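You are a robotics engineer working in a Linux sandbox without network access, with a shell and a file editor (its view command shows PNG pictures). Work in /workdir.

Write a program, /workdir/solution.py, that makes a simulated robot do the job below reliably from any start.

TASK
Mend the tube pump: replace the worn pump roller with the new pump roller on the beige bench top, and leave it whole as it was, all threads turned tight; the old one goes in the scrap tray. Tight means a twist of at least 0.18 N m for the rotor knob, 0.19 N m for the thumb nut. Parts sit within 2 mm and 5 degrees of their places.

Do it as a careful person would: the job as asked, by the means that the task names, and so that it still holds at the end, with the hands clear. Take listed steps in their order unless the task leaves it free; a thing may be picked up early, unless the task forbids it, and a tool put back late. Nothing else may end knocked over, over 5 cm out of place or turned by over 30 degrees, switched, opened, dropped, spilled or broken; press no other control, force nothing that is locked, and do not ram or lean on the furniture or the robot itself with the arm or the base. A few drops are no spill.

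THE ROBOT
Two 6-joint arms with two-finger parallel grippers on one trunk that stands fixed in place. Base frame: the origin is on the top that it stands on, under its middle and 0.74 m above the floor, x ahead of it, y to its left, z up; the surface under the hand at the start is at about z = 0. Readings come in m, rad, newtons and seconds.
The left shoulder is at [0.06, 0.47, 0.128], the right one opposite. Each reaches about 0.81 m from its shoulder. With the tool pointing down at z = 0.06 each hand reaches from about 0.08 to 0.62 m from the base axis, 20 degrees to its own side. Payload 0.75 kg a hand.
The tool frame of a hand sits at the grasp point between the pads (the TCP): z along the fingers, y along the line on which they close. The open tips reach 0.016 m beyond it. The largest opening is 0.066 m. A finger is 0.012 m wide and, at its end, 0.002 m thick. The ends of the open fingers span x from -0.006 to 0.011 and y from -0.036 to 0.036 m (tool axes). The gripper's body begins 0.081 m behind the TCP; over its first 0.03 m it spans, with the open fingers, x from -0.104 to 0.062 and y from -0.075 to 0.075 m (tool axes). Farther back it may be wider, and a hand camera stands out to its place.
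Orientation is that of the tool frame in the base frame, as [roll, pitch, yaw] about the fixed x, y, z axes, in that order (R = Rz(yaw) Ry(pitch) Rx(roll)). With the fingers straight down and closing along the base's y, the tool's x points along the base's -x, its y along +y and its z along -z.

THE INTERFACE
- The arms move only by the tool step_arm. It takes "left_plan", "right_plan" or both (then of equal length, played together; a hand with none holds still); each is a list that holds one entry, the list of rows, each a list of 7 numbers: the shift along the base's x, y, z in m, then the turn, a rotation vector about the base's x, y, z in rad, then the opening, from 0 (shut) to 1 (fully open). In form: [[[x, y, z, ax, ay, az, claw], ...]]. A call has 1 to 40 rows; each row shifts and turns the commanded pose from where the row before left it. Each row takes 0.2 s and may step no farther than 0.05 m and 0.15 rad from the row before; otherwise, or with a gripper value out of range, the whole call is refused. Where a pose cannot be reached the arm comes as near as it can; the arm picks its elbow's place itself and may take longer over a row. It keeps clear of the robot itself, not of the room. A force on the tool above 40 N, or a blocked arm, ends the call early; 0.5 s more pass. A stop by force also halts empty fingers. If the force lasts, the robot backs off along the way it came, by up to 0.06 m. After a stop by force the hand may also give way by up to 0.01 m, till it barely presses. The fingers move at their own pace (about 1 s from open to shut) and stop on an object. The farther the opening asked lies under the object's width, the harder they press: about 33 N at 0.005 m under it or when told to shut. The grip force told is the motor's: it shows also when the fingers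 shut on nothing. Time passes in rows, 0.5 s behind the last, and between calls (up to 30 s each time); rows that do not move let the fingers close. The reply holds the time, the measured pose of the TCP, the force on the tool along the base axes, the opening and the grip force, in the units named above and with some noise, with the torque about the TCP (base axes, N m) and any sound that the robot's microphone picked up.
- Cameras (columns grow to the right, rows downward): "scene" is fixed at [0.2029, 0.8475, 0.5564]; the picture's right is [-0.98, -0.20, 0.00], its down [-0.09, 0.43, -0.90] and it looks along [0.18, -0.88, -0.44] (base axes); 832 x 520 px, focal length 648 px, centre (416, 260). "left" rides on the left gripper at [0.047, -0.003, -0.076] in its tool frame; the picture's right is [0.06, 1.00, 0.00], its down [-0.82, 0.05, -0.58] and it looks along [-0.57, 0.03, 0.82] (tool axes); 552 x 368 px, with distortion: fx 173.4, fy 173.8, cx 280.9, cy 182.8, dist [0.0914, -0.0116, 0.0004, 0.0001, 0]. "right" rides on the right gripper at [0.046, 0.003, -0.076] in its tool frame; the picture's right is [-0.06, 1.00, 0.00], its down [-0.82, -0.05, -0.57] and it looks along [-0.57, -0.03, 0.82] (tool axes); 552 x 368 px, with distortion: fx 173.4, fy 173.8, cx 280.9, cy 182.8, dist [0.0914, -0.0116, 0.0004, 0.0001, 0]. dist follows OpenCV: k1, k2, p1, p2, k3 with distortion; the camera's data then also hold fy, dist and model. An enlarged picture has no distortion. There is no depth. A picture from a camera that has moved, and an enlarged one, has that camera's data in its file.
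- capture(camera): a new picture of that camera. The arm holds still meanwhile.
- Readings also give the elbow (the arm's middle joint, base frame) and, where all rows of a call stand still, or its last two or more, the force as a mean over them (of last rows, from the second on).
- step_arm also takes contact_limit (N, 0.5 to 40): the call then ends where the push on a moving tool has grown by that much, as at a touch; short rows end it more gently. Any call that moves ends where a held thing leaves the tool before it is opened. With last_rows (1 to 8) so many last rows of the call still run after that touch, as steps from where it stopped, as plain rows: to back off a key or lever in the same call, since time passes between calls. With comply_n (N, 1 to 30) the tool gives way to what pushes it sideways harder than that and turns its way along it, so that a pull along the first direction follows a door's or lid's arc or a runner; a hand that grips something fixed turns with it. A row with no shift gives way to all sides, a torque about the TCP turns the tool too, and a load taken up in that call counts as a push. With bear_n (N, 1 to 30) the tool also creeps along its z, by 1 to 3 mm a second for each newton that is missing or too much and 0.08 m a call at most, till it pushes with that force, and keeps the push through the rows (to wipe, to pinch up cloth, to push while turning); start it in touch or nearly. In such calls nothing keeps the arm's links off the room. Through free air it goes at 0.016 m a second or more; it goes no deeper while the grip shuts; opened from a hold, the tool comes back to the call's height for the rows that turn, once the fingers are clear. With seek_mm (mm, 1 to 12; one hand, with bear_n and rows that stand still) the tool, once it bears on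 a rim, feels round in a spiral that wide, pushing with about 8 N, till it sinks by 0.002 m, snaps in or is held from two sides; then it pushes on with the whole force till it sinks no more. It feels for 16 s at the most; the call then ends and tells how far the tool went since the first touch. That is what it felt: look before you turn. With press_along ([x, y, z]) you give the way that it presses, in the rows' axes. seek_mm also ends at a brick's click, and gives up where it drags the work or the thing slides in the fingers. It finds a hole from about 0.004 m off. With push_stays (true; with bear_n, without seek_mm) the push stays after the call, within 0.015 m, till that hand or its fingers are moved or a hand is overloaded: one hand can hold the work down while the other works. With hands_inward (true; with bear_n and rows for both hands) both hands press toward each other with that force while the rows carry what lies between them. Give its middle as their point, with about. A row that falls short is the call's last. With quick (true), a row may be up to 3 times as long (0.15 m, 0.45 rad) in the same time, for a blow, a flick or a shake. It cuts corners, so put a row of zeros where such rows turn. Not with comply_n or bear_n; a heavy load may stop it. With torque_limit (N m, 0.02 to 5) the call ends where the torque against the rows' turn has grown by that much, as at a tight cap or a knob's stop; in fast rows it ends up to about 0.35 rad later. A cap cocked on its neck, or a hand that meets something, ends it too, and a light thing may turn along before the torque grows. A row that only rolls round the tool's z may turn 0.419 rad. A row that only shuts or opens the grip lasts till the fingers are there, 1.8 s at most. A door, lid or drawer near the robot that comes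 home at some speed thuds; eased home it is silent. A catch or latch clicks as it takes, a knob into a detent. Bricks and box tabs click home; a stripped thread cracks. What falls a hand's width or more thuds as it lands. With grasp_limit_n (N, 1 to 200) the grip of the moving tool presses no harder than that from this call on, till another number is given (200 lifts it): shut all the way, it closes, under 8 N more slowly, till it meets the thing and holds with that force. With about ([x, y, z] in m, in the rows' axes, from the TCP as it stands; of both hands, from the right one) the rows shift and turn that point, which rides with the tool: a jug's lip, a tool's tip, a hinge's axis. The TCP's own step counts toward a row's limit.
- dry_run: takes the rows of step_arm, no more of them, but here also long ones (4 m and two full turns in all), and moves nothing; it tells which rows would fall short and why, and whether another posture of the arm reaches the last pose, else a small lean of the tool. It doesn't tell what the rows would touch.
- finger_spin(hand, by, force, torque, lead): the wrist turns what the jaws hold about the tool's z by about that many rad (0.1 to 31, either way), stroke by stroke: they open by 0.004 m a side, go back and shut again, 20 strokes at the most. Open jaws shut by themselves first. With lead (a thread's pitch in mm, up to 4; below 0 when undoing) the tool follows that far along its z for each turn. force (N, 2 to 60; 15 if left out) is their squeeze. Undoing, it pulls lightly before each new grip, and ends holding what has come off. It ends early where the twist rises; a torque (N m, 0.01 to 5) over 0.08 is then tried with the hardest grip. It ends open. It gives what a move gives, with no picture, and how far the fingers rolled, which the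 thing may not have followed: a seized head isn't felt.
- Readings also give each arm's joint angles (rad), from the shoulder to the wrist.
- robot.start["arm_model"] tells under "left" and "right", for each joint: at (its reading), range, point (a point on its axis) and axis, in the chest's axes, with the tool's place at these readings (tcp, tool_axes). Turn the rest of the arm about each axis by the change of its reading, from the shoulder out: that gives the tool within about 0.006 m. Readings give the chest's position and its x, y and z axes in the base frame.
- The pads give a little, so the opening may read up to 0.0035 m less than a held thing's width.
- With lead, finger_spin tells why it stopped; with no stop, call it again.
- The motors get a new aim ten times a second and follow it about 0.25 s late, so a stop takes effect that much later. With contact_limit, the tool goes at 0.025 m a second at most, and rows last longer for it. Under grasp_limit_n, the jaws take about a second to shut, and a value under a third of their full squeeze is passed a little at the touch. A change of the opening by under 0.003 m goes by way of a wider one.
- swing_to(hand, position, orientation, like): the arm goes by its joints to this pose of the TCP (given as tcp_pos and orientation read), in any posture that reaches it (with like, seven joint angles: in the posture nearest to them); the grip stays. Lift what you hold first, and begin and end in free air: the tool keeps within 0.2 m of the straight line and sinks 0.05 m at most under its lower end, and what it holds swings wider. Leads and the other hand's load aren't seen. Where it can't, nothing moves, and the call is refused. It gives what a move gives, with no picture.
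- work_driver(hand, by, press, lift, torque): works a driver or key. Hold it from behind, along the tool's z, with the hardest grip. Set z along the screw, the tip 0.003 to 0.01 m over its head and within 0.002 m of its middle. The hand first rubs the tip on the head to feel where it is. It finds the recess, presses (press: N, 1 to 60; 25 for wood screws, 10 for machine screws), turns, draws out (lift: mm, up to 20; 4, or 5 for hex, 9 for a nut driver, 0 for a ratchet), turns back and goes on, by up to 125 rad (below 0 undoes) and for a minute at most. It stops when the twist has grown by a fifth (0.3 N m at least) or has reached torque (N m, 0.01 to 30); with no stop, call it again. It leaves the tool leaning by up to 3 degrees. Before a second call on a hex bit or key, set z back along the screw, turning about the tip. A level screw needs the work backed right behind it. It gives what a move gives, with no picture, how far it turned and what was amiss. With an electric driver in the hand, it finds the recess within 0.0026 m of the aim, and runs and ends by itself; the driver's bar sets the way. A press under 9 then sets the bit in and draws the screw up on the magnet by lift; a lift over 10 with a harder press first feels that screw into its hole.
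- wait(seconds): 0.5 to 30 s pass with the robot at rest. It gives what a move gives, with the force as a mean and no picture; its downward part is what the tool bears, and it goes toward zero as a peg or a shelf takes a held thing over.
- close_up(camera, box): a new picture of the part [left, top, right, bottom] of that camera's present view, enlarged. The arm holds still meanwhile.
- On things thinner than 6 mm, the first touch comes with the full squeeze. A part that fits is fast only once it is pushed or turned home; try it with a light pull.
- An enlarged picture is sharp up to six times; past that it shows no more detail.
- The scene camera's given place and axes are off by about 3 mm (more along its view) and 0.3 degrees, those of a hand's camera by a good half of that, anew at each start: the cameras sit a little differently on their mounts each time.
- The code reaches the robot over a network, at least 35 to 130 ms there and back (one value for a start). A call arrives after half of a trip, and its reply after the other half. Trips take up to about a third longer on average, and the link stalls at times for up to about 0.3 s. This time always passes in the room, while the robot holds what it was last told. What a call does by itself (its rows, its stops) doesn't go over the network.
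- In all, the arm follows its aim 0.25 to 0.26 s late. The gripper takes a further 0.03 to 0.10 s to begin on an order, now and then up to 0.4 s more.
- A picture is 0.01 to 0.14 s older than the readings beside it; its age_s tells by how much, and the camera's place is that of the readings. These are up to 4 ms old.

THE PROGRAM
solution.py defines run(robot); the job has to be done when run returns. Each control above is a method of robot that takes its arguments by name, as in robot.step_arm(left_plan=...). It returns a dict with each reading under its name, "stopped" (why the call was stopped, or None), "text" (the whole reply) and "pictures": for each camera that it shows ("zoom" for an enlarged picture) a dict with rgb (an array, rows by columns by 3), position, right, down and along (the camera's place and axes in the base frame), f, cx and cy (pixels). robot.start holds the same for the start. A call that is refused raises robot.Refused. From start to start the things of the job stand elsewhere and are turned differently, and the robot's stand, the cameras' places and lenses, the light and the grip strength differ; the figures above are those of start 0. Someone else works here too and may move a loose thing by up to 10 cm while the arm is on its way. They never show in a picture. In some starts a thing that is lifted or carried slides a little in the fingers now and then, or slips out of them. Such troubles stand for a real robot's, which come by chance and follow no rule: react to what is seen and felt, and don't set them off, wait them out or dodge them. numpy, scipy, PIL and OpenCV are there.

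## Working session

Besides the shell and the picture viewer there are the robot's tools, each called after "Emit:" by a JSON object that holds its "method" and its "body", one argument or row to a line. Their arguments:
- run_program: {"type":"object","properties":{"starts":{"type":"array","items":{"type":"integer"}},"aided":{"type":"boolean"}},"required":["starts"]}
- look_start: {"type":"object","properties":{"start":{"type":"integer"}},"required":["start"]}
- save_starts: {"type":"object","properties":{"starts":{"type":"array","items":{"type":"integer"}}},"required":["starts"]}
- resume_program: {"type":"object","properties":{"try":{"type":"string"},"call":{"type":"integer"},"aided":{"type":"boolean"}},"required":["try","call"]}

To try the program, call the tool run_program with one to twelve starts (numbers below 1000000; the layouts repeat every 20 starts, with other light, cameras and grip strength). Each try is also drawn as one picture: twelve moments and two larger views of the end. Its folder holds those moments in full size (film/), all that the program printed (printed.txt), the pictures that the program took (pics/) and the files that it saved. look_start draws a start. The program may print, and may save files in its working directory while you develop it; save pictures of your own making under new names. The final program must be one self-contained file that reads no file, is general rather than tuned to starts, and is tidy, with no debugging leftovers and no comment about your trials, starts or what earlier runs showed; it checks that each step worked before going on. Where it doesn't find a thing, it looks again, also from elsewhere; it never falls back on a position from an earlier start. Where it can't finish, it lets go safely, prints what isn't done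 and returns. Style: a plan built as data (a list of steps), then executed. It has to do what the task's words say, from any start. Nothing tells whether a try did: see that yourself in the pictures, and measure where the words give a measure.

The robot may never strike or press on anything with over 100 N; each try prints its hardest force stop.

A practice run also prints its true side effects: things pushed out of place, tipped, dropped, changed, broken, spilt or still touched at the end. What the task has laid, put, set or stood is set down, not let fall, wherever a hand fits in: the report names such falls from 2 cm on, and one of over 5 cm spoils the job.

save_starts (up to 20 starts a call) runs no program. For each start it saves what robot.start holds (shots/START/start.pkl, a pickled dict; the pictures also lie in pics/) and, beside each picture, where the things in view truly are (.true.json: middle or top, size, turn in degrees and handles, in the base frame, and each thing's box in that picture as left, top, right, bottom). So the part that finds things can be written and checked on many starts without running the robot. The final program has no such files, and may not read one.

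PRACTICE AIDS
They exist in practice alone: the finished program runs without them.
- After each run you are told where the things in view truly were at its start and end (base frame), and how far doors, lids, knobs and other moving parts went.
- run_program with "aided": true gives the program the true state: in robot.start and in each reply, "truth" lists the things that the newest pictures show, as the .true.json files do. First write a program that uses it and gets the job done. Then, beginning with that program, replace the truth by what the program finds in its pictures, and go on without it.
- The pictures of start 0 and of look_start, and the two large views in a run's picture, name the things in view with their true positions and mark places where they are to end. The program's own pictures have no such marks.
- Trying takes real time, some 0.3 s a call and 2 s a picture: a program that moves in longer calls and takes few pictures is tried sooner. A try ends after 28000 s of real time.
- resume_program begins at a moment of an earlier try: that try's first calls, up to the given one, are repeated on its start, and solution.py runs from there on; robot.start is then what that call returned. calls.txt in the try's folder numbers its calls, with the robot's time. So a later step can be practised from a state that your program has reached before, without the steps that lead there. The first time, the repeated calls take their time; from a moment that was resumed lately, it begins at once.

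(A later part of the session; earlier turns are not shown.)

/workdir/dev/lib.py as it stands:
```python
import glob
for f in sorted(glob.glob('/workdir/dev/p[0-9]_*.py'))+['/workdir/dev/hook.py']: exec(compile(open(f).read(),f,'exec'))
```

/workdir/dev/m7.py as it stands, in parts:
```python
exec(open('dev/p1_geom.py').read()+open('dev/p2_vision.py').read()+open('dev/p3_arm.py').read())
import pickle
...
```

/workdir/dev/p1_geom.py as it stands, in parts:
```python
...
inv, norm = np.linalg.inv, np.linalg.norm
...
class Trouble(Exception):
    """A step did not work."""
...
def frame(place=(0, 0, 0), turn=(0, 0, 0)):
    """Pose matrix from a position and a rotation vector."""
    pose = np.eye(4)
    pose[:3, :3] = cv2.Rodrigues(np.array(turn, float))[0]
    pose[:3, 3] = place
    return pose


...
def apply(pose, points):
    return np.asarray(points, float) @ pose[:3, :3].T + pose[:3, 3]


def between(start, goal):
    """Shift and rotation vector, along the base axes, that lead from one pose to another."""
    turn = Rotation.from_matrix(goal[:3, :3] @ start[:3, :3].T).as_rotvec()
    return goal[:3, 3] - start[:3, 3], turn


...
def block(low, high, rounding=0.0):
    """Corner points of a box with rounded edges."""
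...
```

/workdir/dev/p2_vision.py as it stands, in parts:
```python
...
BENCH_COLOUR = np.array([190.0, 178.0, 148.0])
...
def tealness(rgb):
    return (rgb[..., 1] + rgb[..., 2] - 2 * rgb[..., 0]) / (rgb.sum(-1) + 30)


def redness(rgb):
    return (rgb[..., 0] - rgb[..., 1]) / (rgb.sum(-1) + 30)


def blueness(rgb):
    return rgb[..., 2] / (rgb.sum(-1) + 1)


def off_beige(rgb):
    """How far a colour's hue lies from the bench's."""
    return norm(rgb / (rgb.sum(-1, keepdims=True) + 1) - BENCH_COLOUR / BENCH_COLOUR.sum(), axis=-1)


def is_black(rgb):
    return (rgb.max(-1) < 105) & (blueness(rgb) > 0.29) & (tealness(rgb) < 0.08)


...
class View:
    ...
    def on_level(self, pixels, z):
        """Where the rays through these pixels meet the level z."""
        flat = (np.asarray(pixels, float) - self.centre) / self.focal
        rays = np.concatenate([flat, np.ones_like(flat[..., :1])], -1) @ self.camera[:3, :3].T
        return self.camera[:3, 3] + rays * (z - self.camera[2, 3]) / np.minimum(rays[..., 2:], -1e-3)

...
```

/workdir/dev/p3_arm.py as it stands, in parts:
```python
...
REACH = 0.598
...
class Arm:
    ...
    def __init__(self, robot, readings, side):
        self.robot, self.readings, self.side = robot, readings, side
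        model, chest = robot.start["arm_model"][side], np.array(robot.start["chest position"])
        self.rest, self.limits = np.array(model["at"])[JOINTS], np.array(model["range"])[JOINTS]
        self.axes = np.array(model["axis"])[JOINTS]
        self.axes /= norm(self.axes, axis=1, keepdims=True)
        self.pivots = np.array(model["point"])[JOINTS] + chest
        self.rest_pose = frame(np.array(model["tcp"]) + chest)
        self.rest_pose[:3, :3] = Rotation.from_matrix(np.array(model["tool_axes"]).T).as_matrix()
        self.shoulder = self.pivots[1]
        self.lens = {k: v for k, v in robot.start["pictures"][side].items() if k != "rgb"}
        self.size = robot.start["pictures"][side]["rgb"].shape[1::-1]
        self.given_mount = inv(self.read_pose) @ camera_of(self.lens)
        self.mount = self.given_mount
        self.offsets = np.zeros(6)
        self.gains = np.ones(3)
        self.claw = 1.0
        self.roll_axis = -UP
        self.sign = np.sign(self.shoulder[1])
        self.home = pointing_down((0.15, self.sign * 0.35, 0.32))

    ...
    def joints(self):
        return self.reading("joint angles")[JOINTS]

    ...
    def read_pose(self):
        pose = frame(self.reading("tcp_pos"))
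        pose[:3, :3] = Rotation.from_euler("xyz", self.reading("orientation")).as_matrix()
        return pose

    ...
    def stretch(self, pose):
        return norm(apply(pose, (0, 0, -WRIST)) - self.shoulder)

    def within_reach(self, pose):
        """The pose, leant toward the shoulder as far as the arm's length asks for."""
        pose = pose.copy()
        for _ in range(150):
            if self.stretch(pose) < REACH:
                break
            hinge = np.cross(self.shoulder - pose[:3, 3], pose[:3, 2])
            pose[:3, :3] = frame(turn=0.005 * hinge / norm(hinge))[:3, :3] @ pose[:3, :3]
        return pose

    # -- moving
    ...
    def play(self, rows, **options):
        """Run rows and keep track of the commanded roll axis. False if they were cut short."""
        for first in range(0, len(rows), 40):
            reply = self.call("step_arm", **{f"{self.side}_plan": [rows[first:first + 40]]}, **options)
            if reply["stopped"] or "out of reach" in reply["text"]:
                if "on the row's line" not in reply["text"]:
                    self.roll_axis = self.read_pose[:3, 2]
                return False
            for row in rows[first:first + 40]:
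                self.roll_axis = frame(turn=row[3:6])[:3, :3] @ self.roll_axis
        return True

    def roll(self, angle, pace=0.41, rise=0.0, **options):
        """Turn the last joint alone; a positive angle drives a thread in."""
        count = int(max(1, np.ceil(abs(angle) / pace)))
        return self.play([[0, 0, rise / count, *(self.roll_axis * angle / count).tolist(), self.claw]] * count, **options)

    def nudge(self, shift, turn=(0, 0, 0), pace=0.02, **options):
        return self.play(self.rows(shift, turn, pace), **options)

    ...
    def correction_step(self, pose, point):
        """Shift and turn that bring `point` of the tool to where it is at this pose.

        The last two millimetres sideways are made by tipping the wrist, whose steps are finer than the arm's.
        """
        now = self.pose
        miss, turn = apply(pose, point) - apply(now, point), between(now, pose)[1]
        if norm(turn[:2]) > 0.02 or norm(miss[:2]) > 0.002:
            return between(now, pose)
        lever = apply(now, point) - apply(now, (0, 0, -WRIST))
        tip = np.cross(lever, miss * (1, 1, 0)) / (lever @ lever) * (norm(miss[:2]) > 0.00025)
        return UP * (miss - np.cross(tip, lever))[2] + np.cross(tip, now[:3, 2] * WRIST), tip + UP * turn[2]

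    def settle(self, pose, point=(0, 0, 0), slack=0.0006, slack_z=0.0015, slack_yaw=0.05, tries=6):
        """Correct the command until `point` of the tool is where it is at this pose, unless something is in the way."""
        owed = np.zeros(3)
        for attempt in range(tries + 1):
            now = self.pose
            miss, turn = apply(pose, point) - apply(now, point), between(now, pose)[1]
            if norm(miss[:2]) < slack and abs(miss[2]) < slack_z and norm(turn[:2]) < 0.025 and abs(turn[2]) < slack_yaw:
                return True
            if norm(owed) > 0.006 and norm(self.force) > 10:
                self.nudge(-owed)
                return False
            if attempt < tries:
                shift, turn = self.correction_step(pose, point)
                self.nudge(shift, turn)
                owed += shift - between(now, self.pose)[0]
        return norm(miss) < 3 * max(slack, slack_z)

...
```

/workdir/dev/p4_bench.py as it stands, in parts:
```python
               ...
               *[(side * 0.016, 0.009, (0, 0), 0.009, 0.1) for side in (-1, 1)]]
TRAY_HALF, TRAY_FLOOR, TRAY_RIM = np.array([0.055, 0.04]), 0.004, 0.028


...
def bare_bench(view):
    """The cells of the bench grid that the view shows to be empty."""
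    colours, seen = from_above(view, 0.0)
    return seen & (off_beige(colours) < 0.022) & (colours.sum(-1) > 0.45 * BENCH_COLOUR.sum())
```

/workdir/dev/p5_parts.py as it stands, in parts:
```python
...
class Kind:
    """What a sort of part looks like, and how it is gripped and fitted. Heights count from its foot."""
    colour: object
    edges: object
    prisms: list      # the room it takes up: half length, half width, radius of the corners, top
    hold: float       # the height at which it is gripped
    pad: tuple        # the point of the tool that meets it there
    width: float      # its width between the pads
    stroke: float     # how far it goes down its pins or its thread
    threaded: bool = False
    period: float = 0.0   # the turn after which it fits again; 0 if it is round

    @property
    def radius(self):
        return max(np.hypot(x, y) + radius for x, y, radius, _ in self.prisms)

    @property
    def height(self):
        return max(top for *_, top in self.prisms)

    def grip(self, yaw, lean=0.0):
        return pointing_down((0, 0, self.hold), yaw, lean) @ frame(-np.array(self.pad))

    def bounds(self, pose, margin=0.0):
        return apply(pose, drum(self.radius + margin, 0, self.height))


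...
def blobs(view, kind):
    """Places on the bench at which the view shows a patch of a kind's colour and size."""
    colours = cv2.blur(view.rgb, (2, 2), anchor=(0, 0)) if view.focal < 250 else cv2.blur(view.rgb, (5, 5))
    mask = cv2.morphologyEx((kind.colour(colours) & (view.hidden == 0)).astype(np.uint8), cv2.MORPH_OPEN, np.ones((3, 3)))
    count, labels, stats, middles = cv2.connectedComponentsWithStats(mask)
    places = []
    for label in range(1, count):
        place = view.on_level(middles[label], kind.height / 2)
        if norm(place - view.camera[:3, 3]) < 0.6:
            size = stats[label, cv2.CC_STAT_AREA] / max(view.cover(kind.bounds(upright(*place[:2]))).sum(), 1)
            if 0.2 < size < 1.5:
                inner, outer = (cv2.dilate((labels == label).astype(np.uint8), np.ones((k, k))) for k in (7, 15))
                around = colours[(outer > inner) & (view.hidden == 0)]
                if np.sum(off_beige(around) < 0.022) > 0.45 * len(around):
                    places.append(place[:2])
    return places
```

```bash
cd /workdir; sed -i 's/return (tealness(rgb) > -0.035) \& (tealness(rgb) < 0.2)/return (tealness(rgb) > -0.068) \& (tealness(rgb) < 0.2)/' dev/p2_vision.py; sed -i 's/for v in views: v.hide(.*/for v in views: v.hide(apply(pump,np.vstack([block((-.07,-.065,0),(.07,.065,.072)),block((-.063,-.04,.1),(.063,.04,.112)),block((-.063,-.013,.1),(.063,.013,.156))])),3); v.hide(apply(max(map(find_tray,views[:6]),key=lambda o:o[0])[1] if v is views[0] and not globals().__setitem__("TR",max(map(find_tray,views),key=lambda o:o[0])[1]) else TR,block((-.057,-.042,0),(.057,.042,.028))),3)/' tmp/d4.py; python3 tmp/d4.py | cut -c1-300
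```

```text
0 189.5 {('pump roller', (0.416, -0.091, 0.011)), ('pinion', (0.28, -0.41, 0.011)), ('clamp finger', (0.4, -0.45, 0.018))}
   ROLLER [[[402.8, -459.9], [426.3, -87.0]], [[407.7, -463.1], [427.3, -89.5]], [[428.7, -90.2]], [[431.6, -92.6]], [[422.2, -92.6]], [[424.5, -96.7]], [], []] 0.3
   NUT [[[328.0, -546.0]], [[198.4, -547.0]], [], [], [], [], [], []] 0.3
   KNOB [[], [], [], [], [], [], [], []] 0.1
   GUARD [[], [], [], [], [], [[155.7, 473.8]], [[141.6, 480.9]], []] 0.5
   DISC [[[327.8, -561.8]], [], [], [], [], [[154.1, 478.4]], [], []] 0.3
   WORN_ROLLER [[[288.6, -399.1], [287.8, -412.4]], [[286.0, -405.9]], [[284.7, -407.8]], [], [], [], [], []] 0.1
3 189.5 {('clamp finger', (0.4, -0.45, 0.018)), ('pump roller', (0.116, 0.02, 0.011)), ('pinion', (0.28, -0.41, 0.011))}
   ROLLER [[[400.3, -466.3]], [[614.2, -11.3]], [[119.7, 22.2]], [[-3.4, -578.6], [48.9, 11.2], [120.9, 22.7]], [], [], [[122.5, 13.0]], [[124.7, 8.1]]] 0.3
   NUT [[], [[243.5, -554.1]], [], [[24.1, -45.0]], [], [], [], []] 0.4
   KNOB [[], [], [], [], [], [], [], []] 0.1
   GUARD [[], [], [[544.8, -7.0]], [[27.5, 9.1]], [], [[152.3, 464.5]], [[137.5, 467.7]], [[-49.0, 493.4]]] 0.5
   DISC [[], [[243.6, -570.0]], [], [[23.7, -39.6]], [], [[150.3, 470.3]], [], []] 0.3
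   WORN_ROLLER [[[290.0, -406.0]], [[284.6, -412.0]], [[282.9, -409.6]], [], [], [], [], []] 0.1
5 189.5 {('clamp finger', (-0.106, -0.318, 0.018)), ('pinion', (-0.163, -0.205, 0.011)), ('pump roller', (0.285, 0.039, 0.011))}
   ROLLER [[[290.1, 42.5]], [[286.6, 42.7]], [[288.5, 42.3]], [], [[283.1, 36.1]], [[284.1, 36.0]], [[126.9, 636.3]], []] 0.3
   NUT [[], [], [], [[20.1, -41.4]], [], [[161.7, 461.0]], [], [[-12.9, 48.1]]] 0.4
   KNOB [[], [], [], [], [], [], [], []] 0.1
   GUARD [[], [[314.9, -73.3]], [[295.7, -129.4]], [], [], [], [[261.0, -112.2]], []] 0.5
   DISC [[], [], [], [[19.3, -35.8]], [], [[158.6, 472.7]], [], []] 0.4
   WORN_ROLLER [[], [], [], [], [], [], [], []] 0.1
6 189.5 {('clamp finger', (0.45, -0.5, 0.018)), ('pump roller', (0.336, 0.129, 0.011)), ('pinion', (0.33, -0.46, 0.011))}
   ROLLER [[[433.3, -516.2]], [], [], [[50.7, 24.1]], [[335.9, 131.4]], [[337.6, 127.6]], [[339.3, 122.9]], [[341.3, 116.9]]] 0.3
   NUT [[[302.7, -594.8]], [[149.4, -451.0], [176.7, -591.8]], [], [], [], [], [], []] 0.3
   KNOB [[], [], [], [], [], [], [], []] 0.1
   GUARD [[], [], [], [[17.6, 6.5]], [], [], [[143.1, 482.1]], []] 0.4
   DISC [[], [[145.6, -462.1]], [], [], [], [], [], []] 0.3
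   WORN_ROLLER [[[317.1, -455.0]], [[316.8, -456.6]], [], [], [], [], [], []] 0.1
11 189.5 {('clamp finger', (0.35, -0.45, 0.018)), ('pinion', (0.23, -0.41, 0.011)), ('pump roller', (0.286, 0.18, 0.011))}
   ROLLER [[[344.7, -468.4]], [[350.0, -469.2], [561.2, -46.1]], [], [[49.9, 9.2]], [[291.6, 175.7]], [[294.2, 176.6]], [[296.9, 176.0]], [[57.5, -16.5], [300.3, 173.9]]] 0.4
   NUT [[[305.6, -555.3]], [[217.5, -555.0]], [], [], [], [], [], []] 0.4
   KNOB [[], [], [], [], [], [], [], []] 0.1
   GUARD [[], [[432.9, 195.8]], [], [], [], [[158.2, 468.6]], [], [[-43.8, 497.0]]] 0.4
   DISC [[[304.3, -571.5]], [[216.4, -571.2]], [], [], [], [[155.7, 471.9]], [], []] 0.3
   WORN_ROLLER [[], [[232.8, -411.6]], [[231.2, -412.4]], [], [], [], [], []] 0.1
25 189.5 {('clamp finger', (-0.106, -0.318, 0.018)), ('pinion', (-0.163, -0.205, 0.011)), ('pump roller', (0.285, 0.039, 0.011))}
   ROLLER [[[288.7, 44.0]], [[284.9, 42.7]], [[286.7, 43.2]], [[47.5, 15.9]], [[282.5, 36.6]], [[283.1, 37.3]], [[122.1, 636.1]], []] 0.3
   NUT [[], [], [], [[1.6, -53.1]], [], [[156.9, 462.0]], [], []] 0.3
   KNOB [[], [], [], [], [], [], [], []] 0.1
   GUARD [[], [[298.2, -43.4]], [], [], [], [], [[271.3, -138.7]], []] 0.4
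   DISC [[], [], [], [], [], [[153.8, 473.5]], [], []] 0.4
   WORN_ROLLER [[], [], [], [], [], [], [], []] 0.1
36 189.5 {('pump roller', (0.427, 0.114, 0.011)), ('clamp finger', (0.45, -0.5, 0.018)), ('pinion', (0.33, -0.46, 0.011))}
   ROLLER [[[457.4, -518.8]], [], [], [[45.5, 5.2]], [[432.5, 110.2], [503.8, -106.2]], [[435.3, 112.2]], [[433.0, 113.9]], [[438.4, 114.0]]] 0.3
   NUT [[], [], [], [], [], [], [], []] 0.3
   KNOB [[], [], [], [], [], [], [], []] 0.1
   GUARD [[[515.9, 201.2]], [], [], [[30.0, -4.5]], [], [], [], []] 0.4
   DISC [[], [], [], [], [], [], [], []] 0.2
   WORN_ROLLER [[[339.0, -460.5]], [[336.8, -458.8]], [[328.8, -456.0]], [], [], [], [], []] 0.1
27 [[283.0, 365.2]] [296.2, 359.3]
38 [[435.9, 329.7]] [439.9, 327.8]
32 [[401.7, 224.5]] [398.4, 224.1]
17 [[88.8, 188.9]] [87.0, 198.8]
45 [[284.3, 41.6]] [286.0, 39.3]
24 [[50.6, 4.2], [319.7, 209.5]] 
```

View /workdir/tmp/m.png

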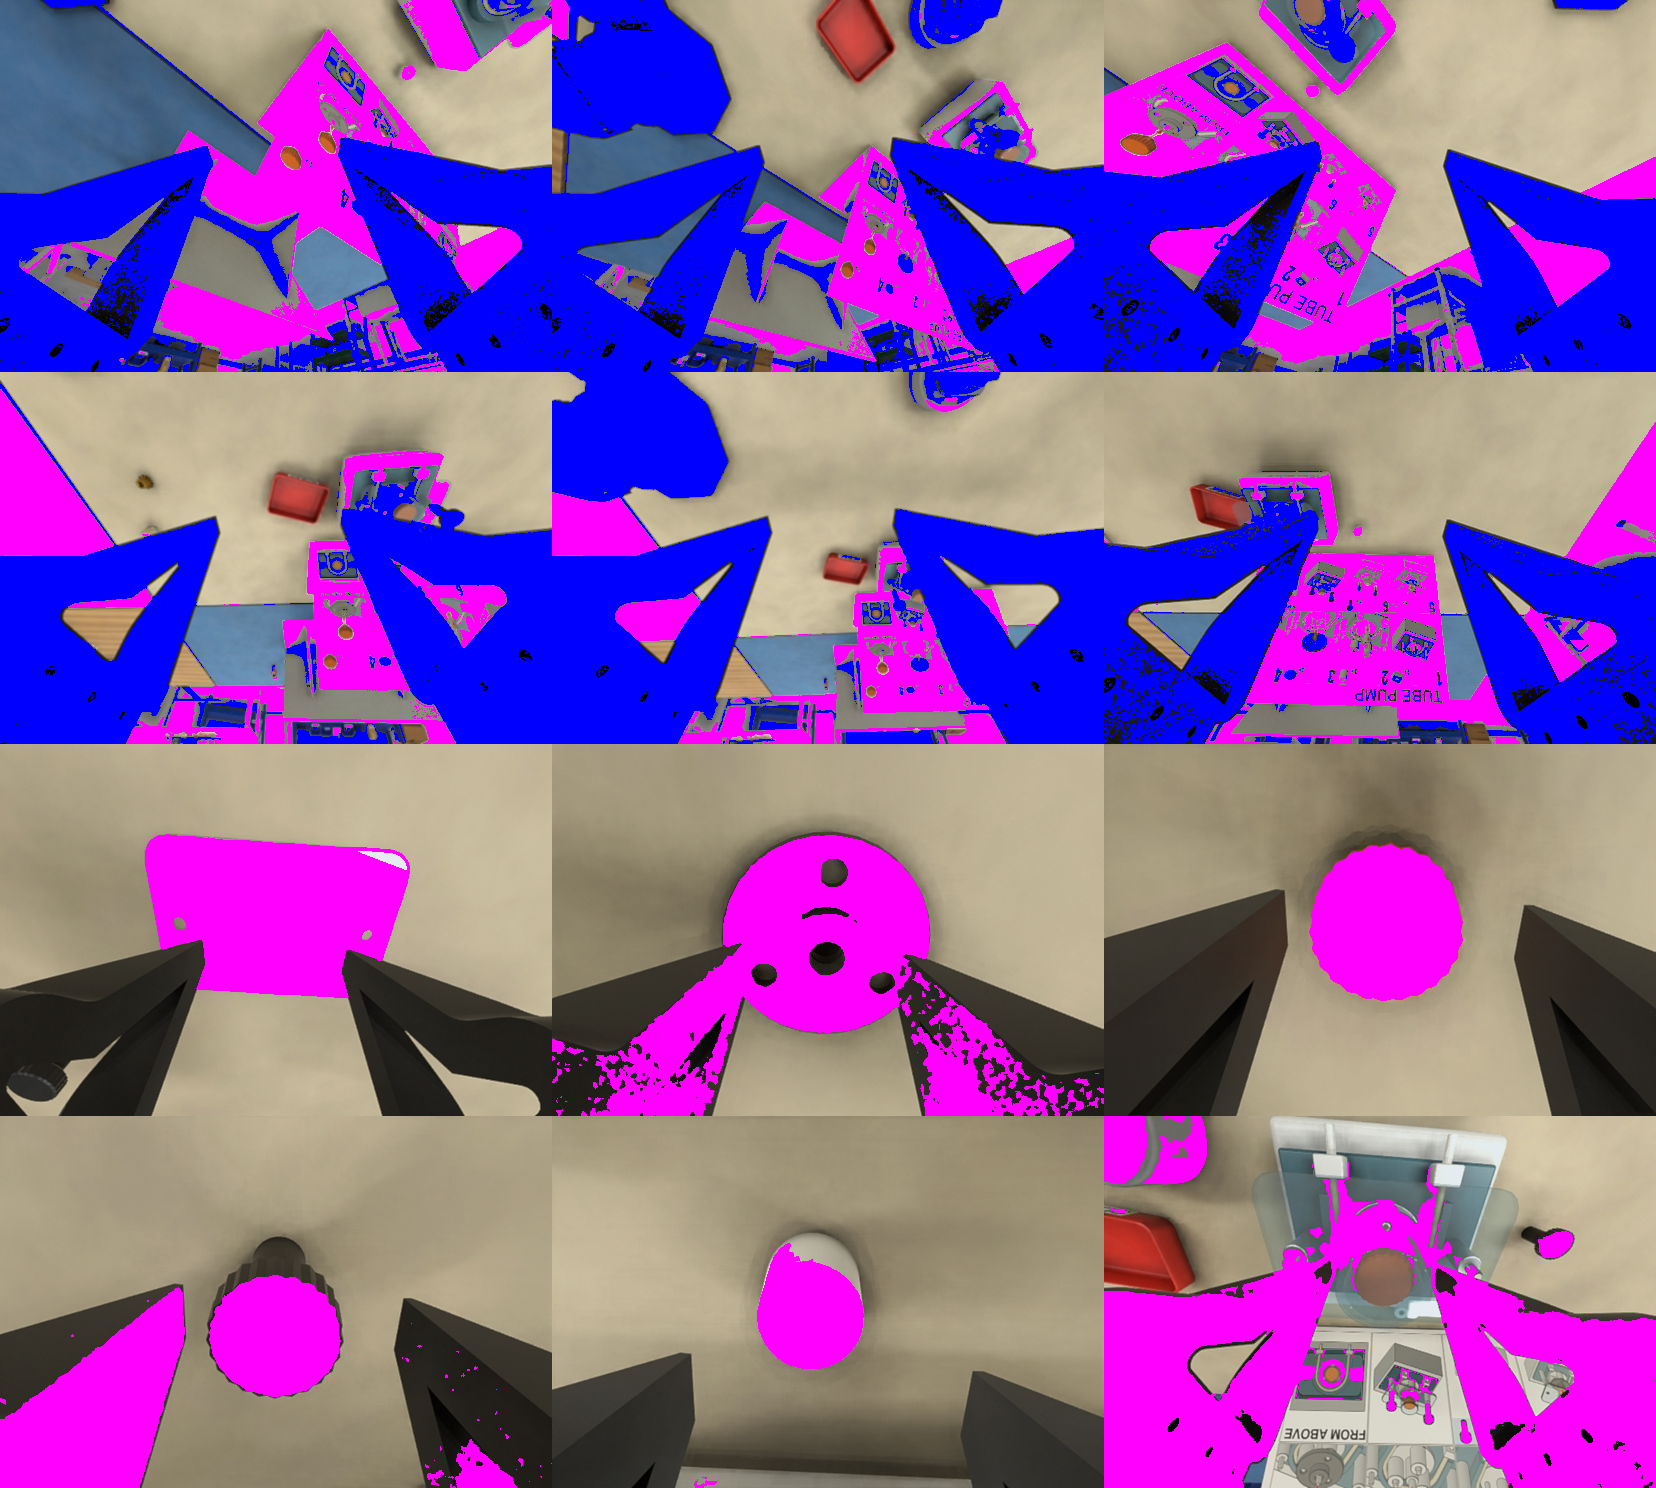

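```bash
cd /workdir; python3 - <<'E'
def sub(p,a,b):
    s=open(p).read(); assert a in s,(p,a); open(p,'w').write(s.replace(a,b))
p='dev/p2_vision.py'
sub(p,'''    return (rgb.max(-1) < 105) & (blueness(rgb) > 0.29) & (tealness(rgb) < 0.08)
''','''    return (rgb.max(-1) < np.where(blueness(rgb) > 0.29, 105, 60)) & (abs(tealness(rgb)) < 0.15)
''')
sub(p,'''def is_black(rgb):''','''def is_beige(rgb):
    return (off_beige(rgb) < 0.022) & (rgb.sum(-1) > 0.45 * BENCH_COLOUR.sum())


def is_red(rgb):
    return (redness(rgb) > 0.17) & (rgb[..., 1] < 1.25 * rgb[..., 2])


def is_black(rgb):''')
p='dev/p4_bench.py'
sub(p,'''    return seen & (off_beige(colours) < 0.022) & (colours.sum(-1) > 0.45 * BENCH_COLOUR.sum())''','''    return seen & is_beige(colours)''')
sub(p,'''TRAY_HALF, TRAY_FLOOR, TRAY_RIM = np.array([0.055, 0.04]), 0.004, 0.028
''','''PUMP_HULL = np.vstack([block((-0.07, -0.065, 0), (0.07, 0.065, 0.072)), block((-0.063, -0.04, 0.1), (0.063, 0.04, 0.112)),
                       block((-0.063, -0.013, 0.1), (0.063, 0.013, 0.156))])
TRAY_HALF, TRAY_FLOOR, TRAY_RIM = np.array([0.055, 0.04]), 0.004, 0.028
TRAY_HULL = block((*-TRAY_HALF, 0), (*TRAY_HALF, TRAY_RIM))
''')
p='dev/p5_parts.py'
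sub(p,'''    colours = cv2.blur(view.rgb, (2, 2), anchor=(0, 0)) if view.focal < 250 else cv2.blur(view.rgb, (5, 5))
''','''    colours = cv2.GaussianBlur(view.rgb, (0, 0), view.focal / 400)
''')
sub(p,"view.on_level(middles[label], kind.height / 2)","view.on_level(middles[label], 0.9 * kind.prisms[0][-1])")
sub(p,"if 0.2 < size < 1.5:","if 0.15 < size < 1.5:")
p='dev/p3_arm.py'
sub(p,'''        self.sign = np.sign(self.shoulder[1])
''','''        self.winding = np.sign(self.axes[5] @ self.rest_pose[:3, 2])
        self.sign = np.sign(self.shoulder[1])
''')
sub(p,'''    @property
    def gap(self):''','''    @property
    def wound(self):
        """The angle of the last joint, counted the way that drives a thread in."""
        return self.winding * self.joints[5]

    @property
    def gap(self):''')
sub(p,'''    def within_reach(self, pose):
        """The pose, leant toward the shoulder as far as the arm's length asks for."""
        pose = pose.copy()
        for _ in range(150):
            if self.stretch(pose) < REACH:
                break
            hinge = np.cross(self.shoulder - pose[:3, 3], pose[:3, 2])
            pose[:3, :3] = frame(turn=0.005 * hinge / norm(hinge))[:3, :3] @ pose[:3, :3]
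        return pose
''','''    def within_reach(self, pose, point=(0, 0, 0)):
        """The pose, leant about `point` of the tool toward the shoulder as far as the arm's length asks for."""
        pivot = frame(apply(pose, point))
        for _ in range(150):
            if self.stretch(pose) < REACH:
                break
            hinge = np.cross(self.shoulder - pose[:3, 3], pose[:3, 2])
            pose = pivot @ frame(turn=0.005 * hinge / norm(hinge)) @ inv(pivot) @ pose
        return pose
''')
sub(p,'''            if reply["stopped"] or "out of reach" in reply["text"]:
                if "on the row's line" not in reply["text"]:
                    self.roll_axis = self.read_pose[:3, 2]
                return False
''','''            if reply["stopped"] or "out of reach" in reply["text"]:
                self.roll_axis = self.read_pose[:3, 2]
                if reply["stopped"] and "torque" not in reply["text"].split("stopped")[-1].split("\\n")[0]:
                    raise Trouble(f"the {self.side} arm stopped: {reply['stopped']}")
                return False
''')
sub(p,'''    def nudge(self''','''    def roll_to(self, wound, **options):
        return self.roll(wound - self.wound, **options)

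    def nudge(self''')
sub(p,'''        now = self.pose
        miss, turn = apply(pose, point) - apply(now, point), between(now, pose)[1]
        if norm(turn[:2]) > 0.02 or''','''        now, pose = self.pose, self.within_reach(pose, point)
        miss, turn = apply(pose, point) - apply(now, point), between(now, pose)[1]
        if norm(turn[:2]) > 0.02 or''')
sub(p,'''        owed = np.zeros(3)
        for attempt''','''        pose, owed = self.within_reach(pose, point), np.zeros(3)
        for attempt''')
E
python3 - <<'E'
import pickle
L=pickle.load(open('/workdir/runs/012_start13/log.pkl','rb'))
for n,name,k,r in L:
    if r.get('stopped'): print(n,repr(r['stopped'])); print([l for l in r['text'].split('\n') if 'stop' in l])
E
```

```text
31 'stopped in row 1 (left hand): the force on the tool passed its limit at 40 N (the readings are from after the stop); the commanded pose is now the measured one'
['stops so far: 1, the hardest at 40 N', 'stopped in row 1 (left hand): the force on the tool passed its limit at 40 N (the readings are from after the stop); the commanded pose is now the measured one']
48 'stopped in row 9 (left hand): the torque grew by the amount asked; the commanded pose is now the measured one'
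['stops so far: 1, the hardest at 40 N', 'stopped in row 9 (left hand): the torque grew by the amount asked; the commanded pose is now the measured one']
```

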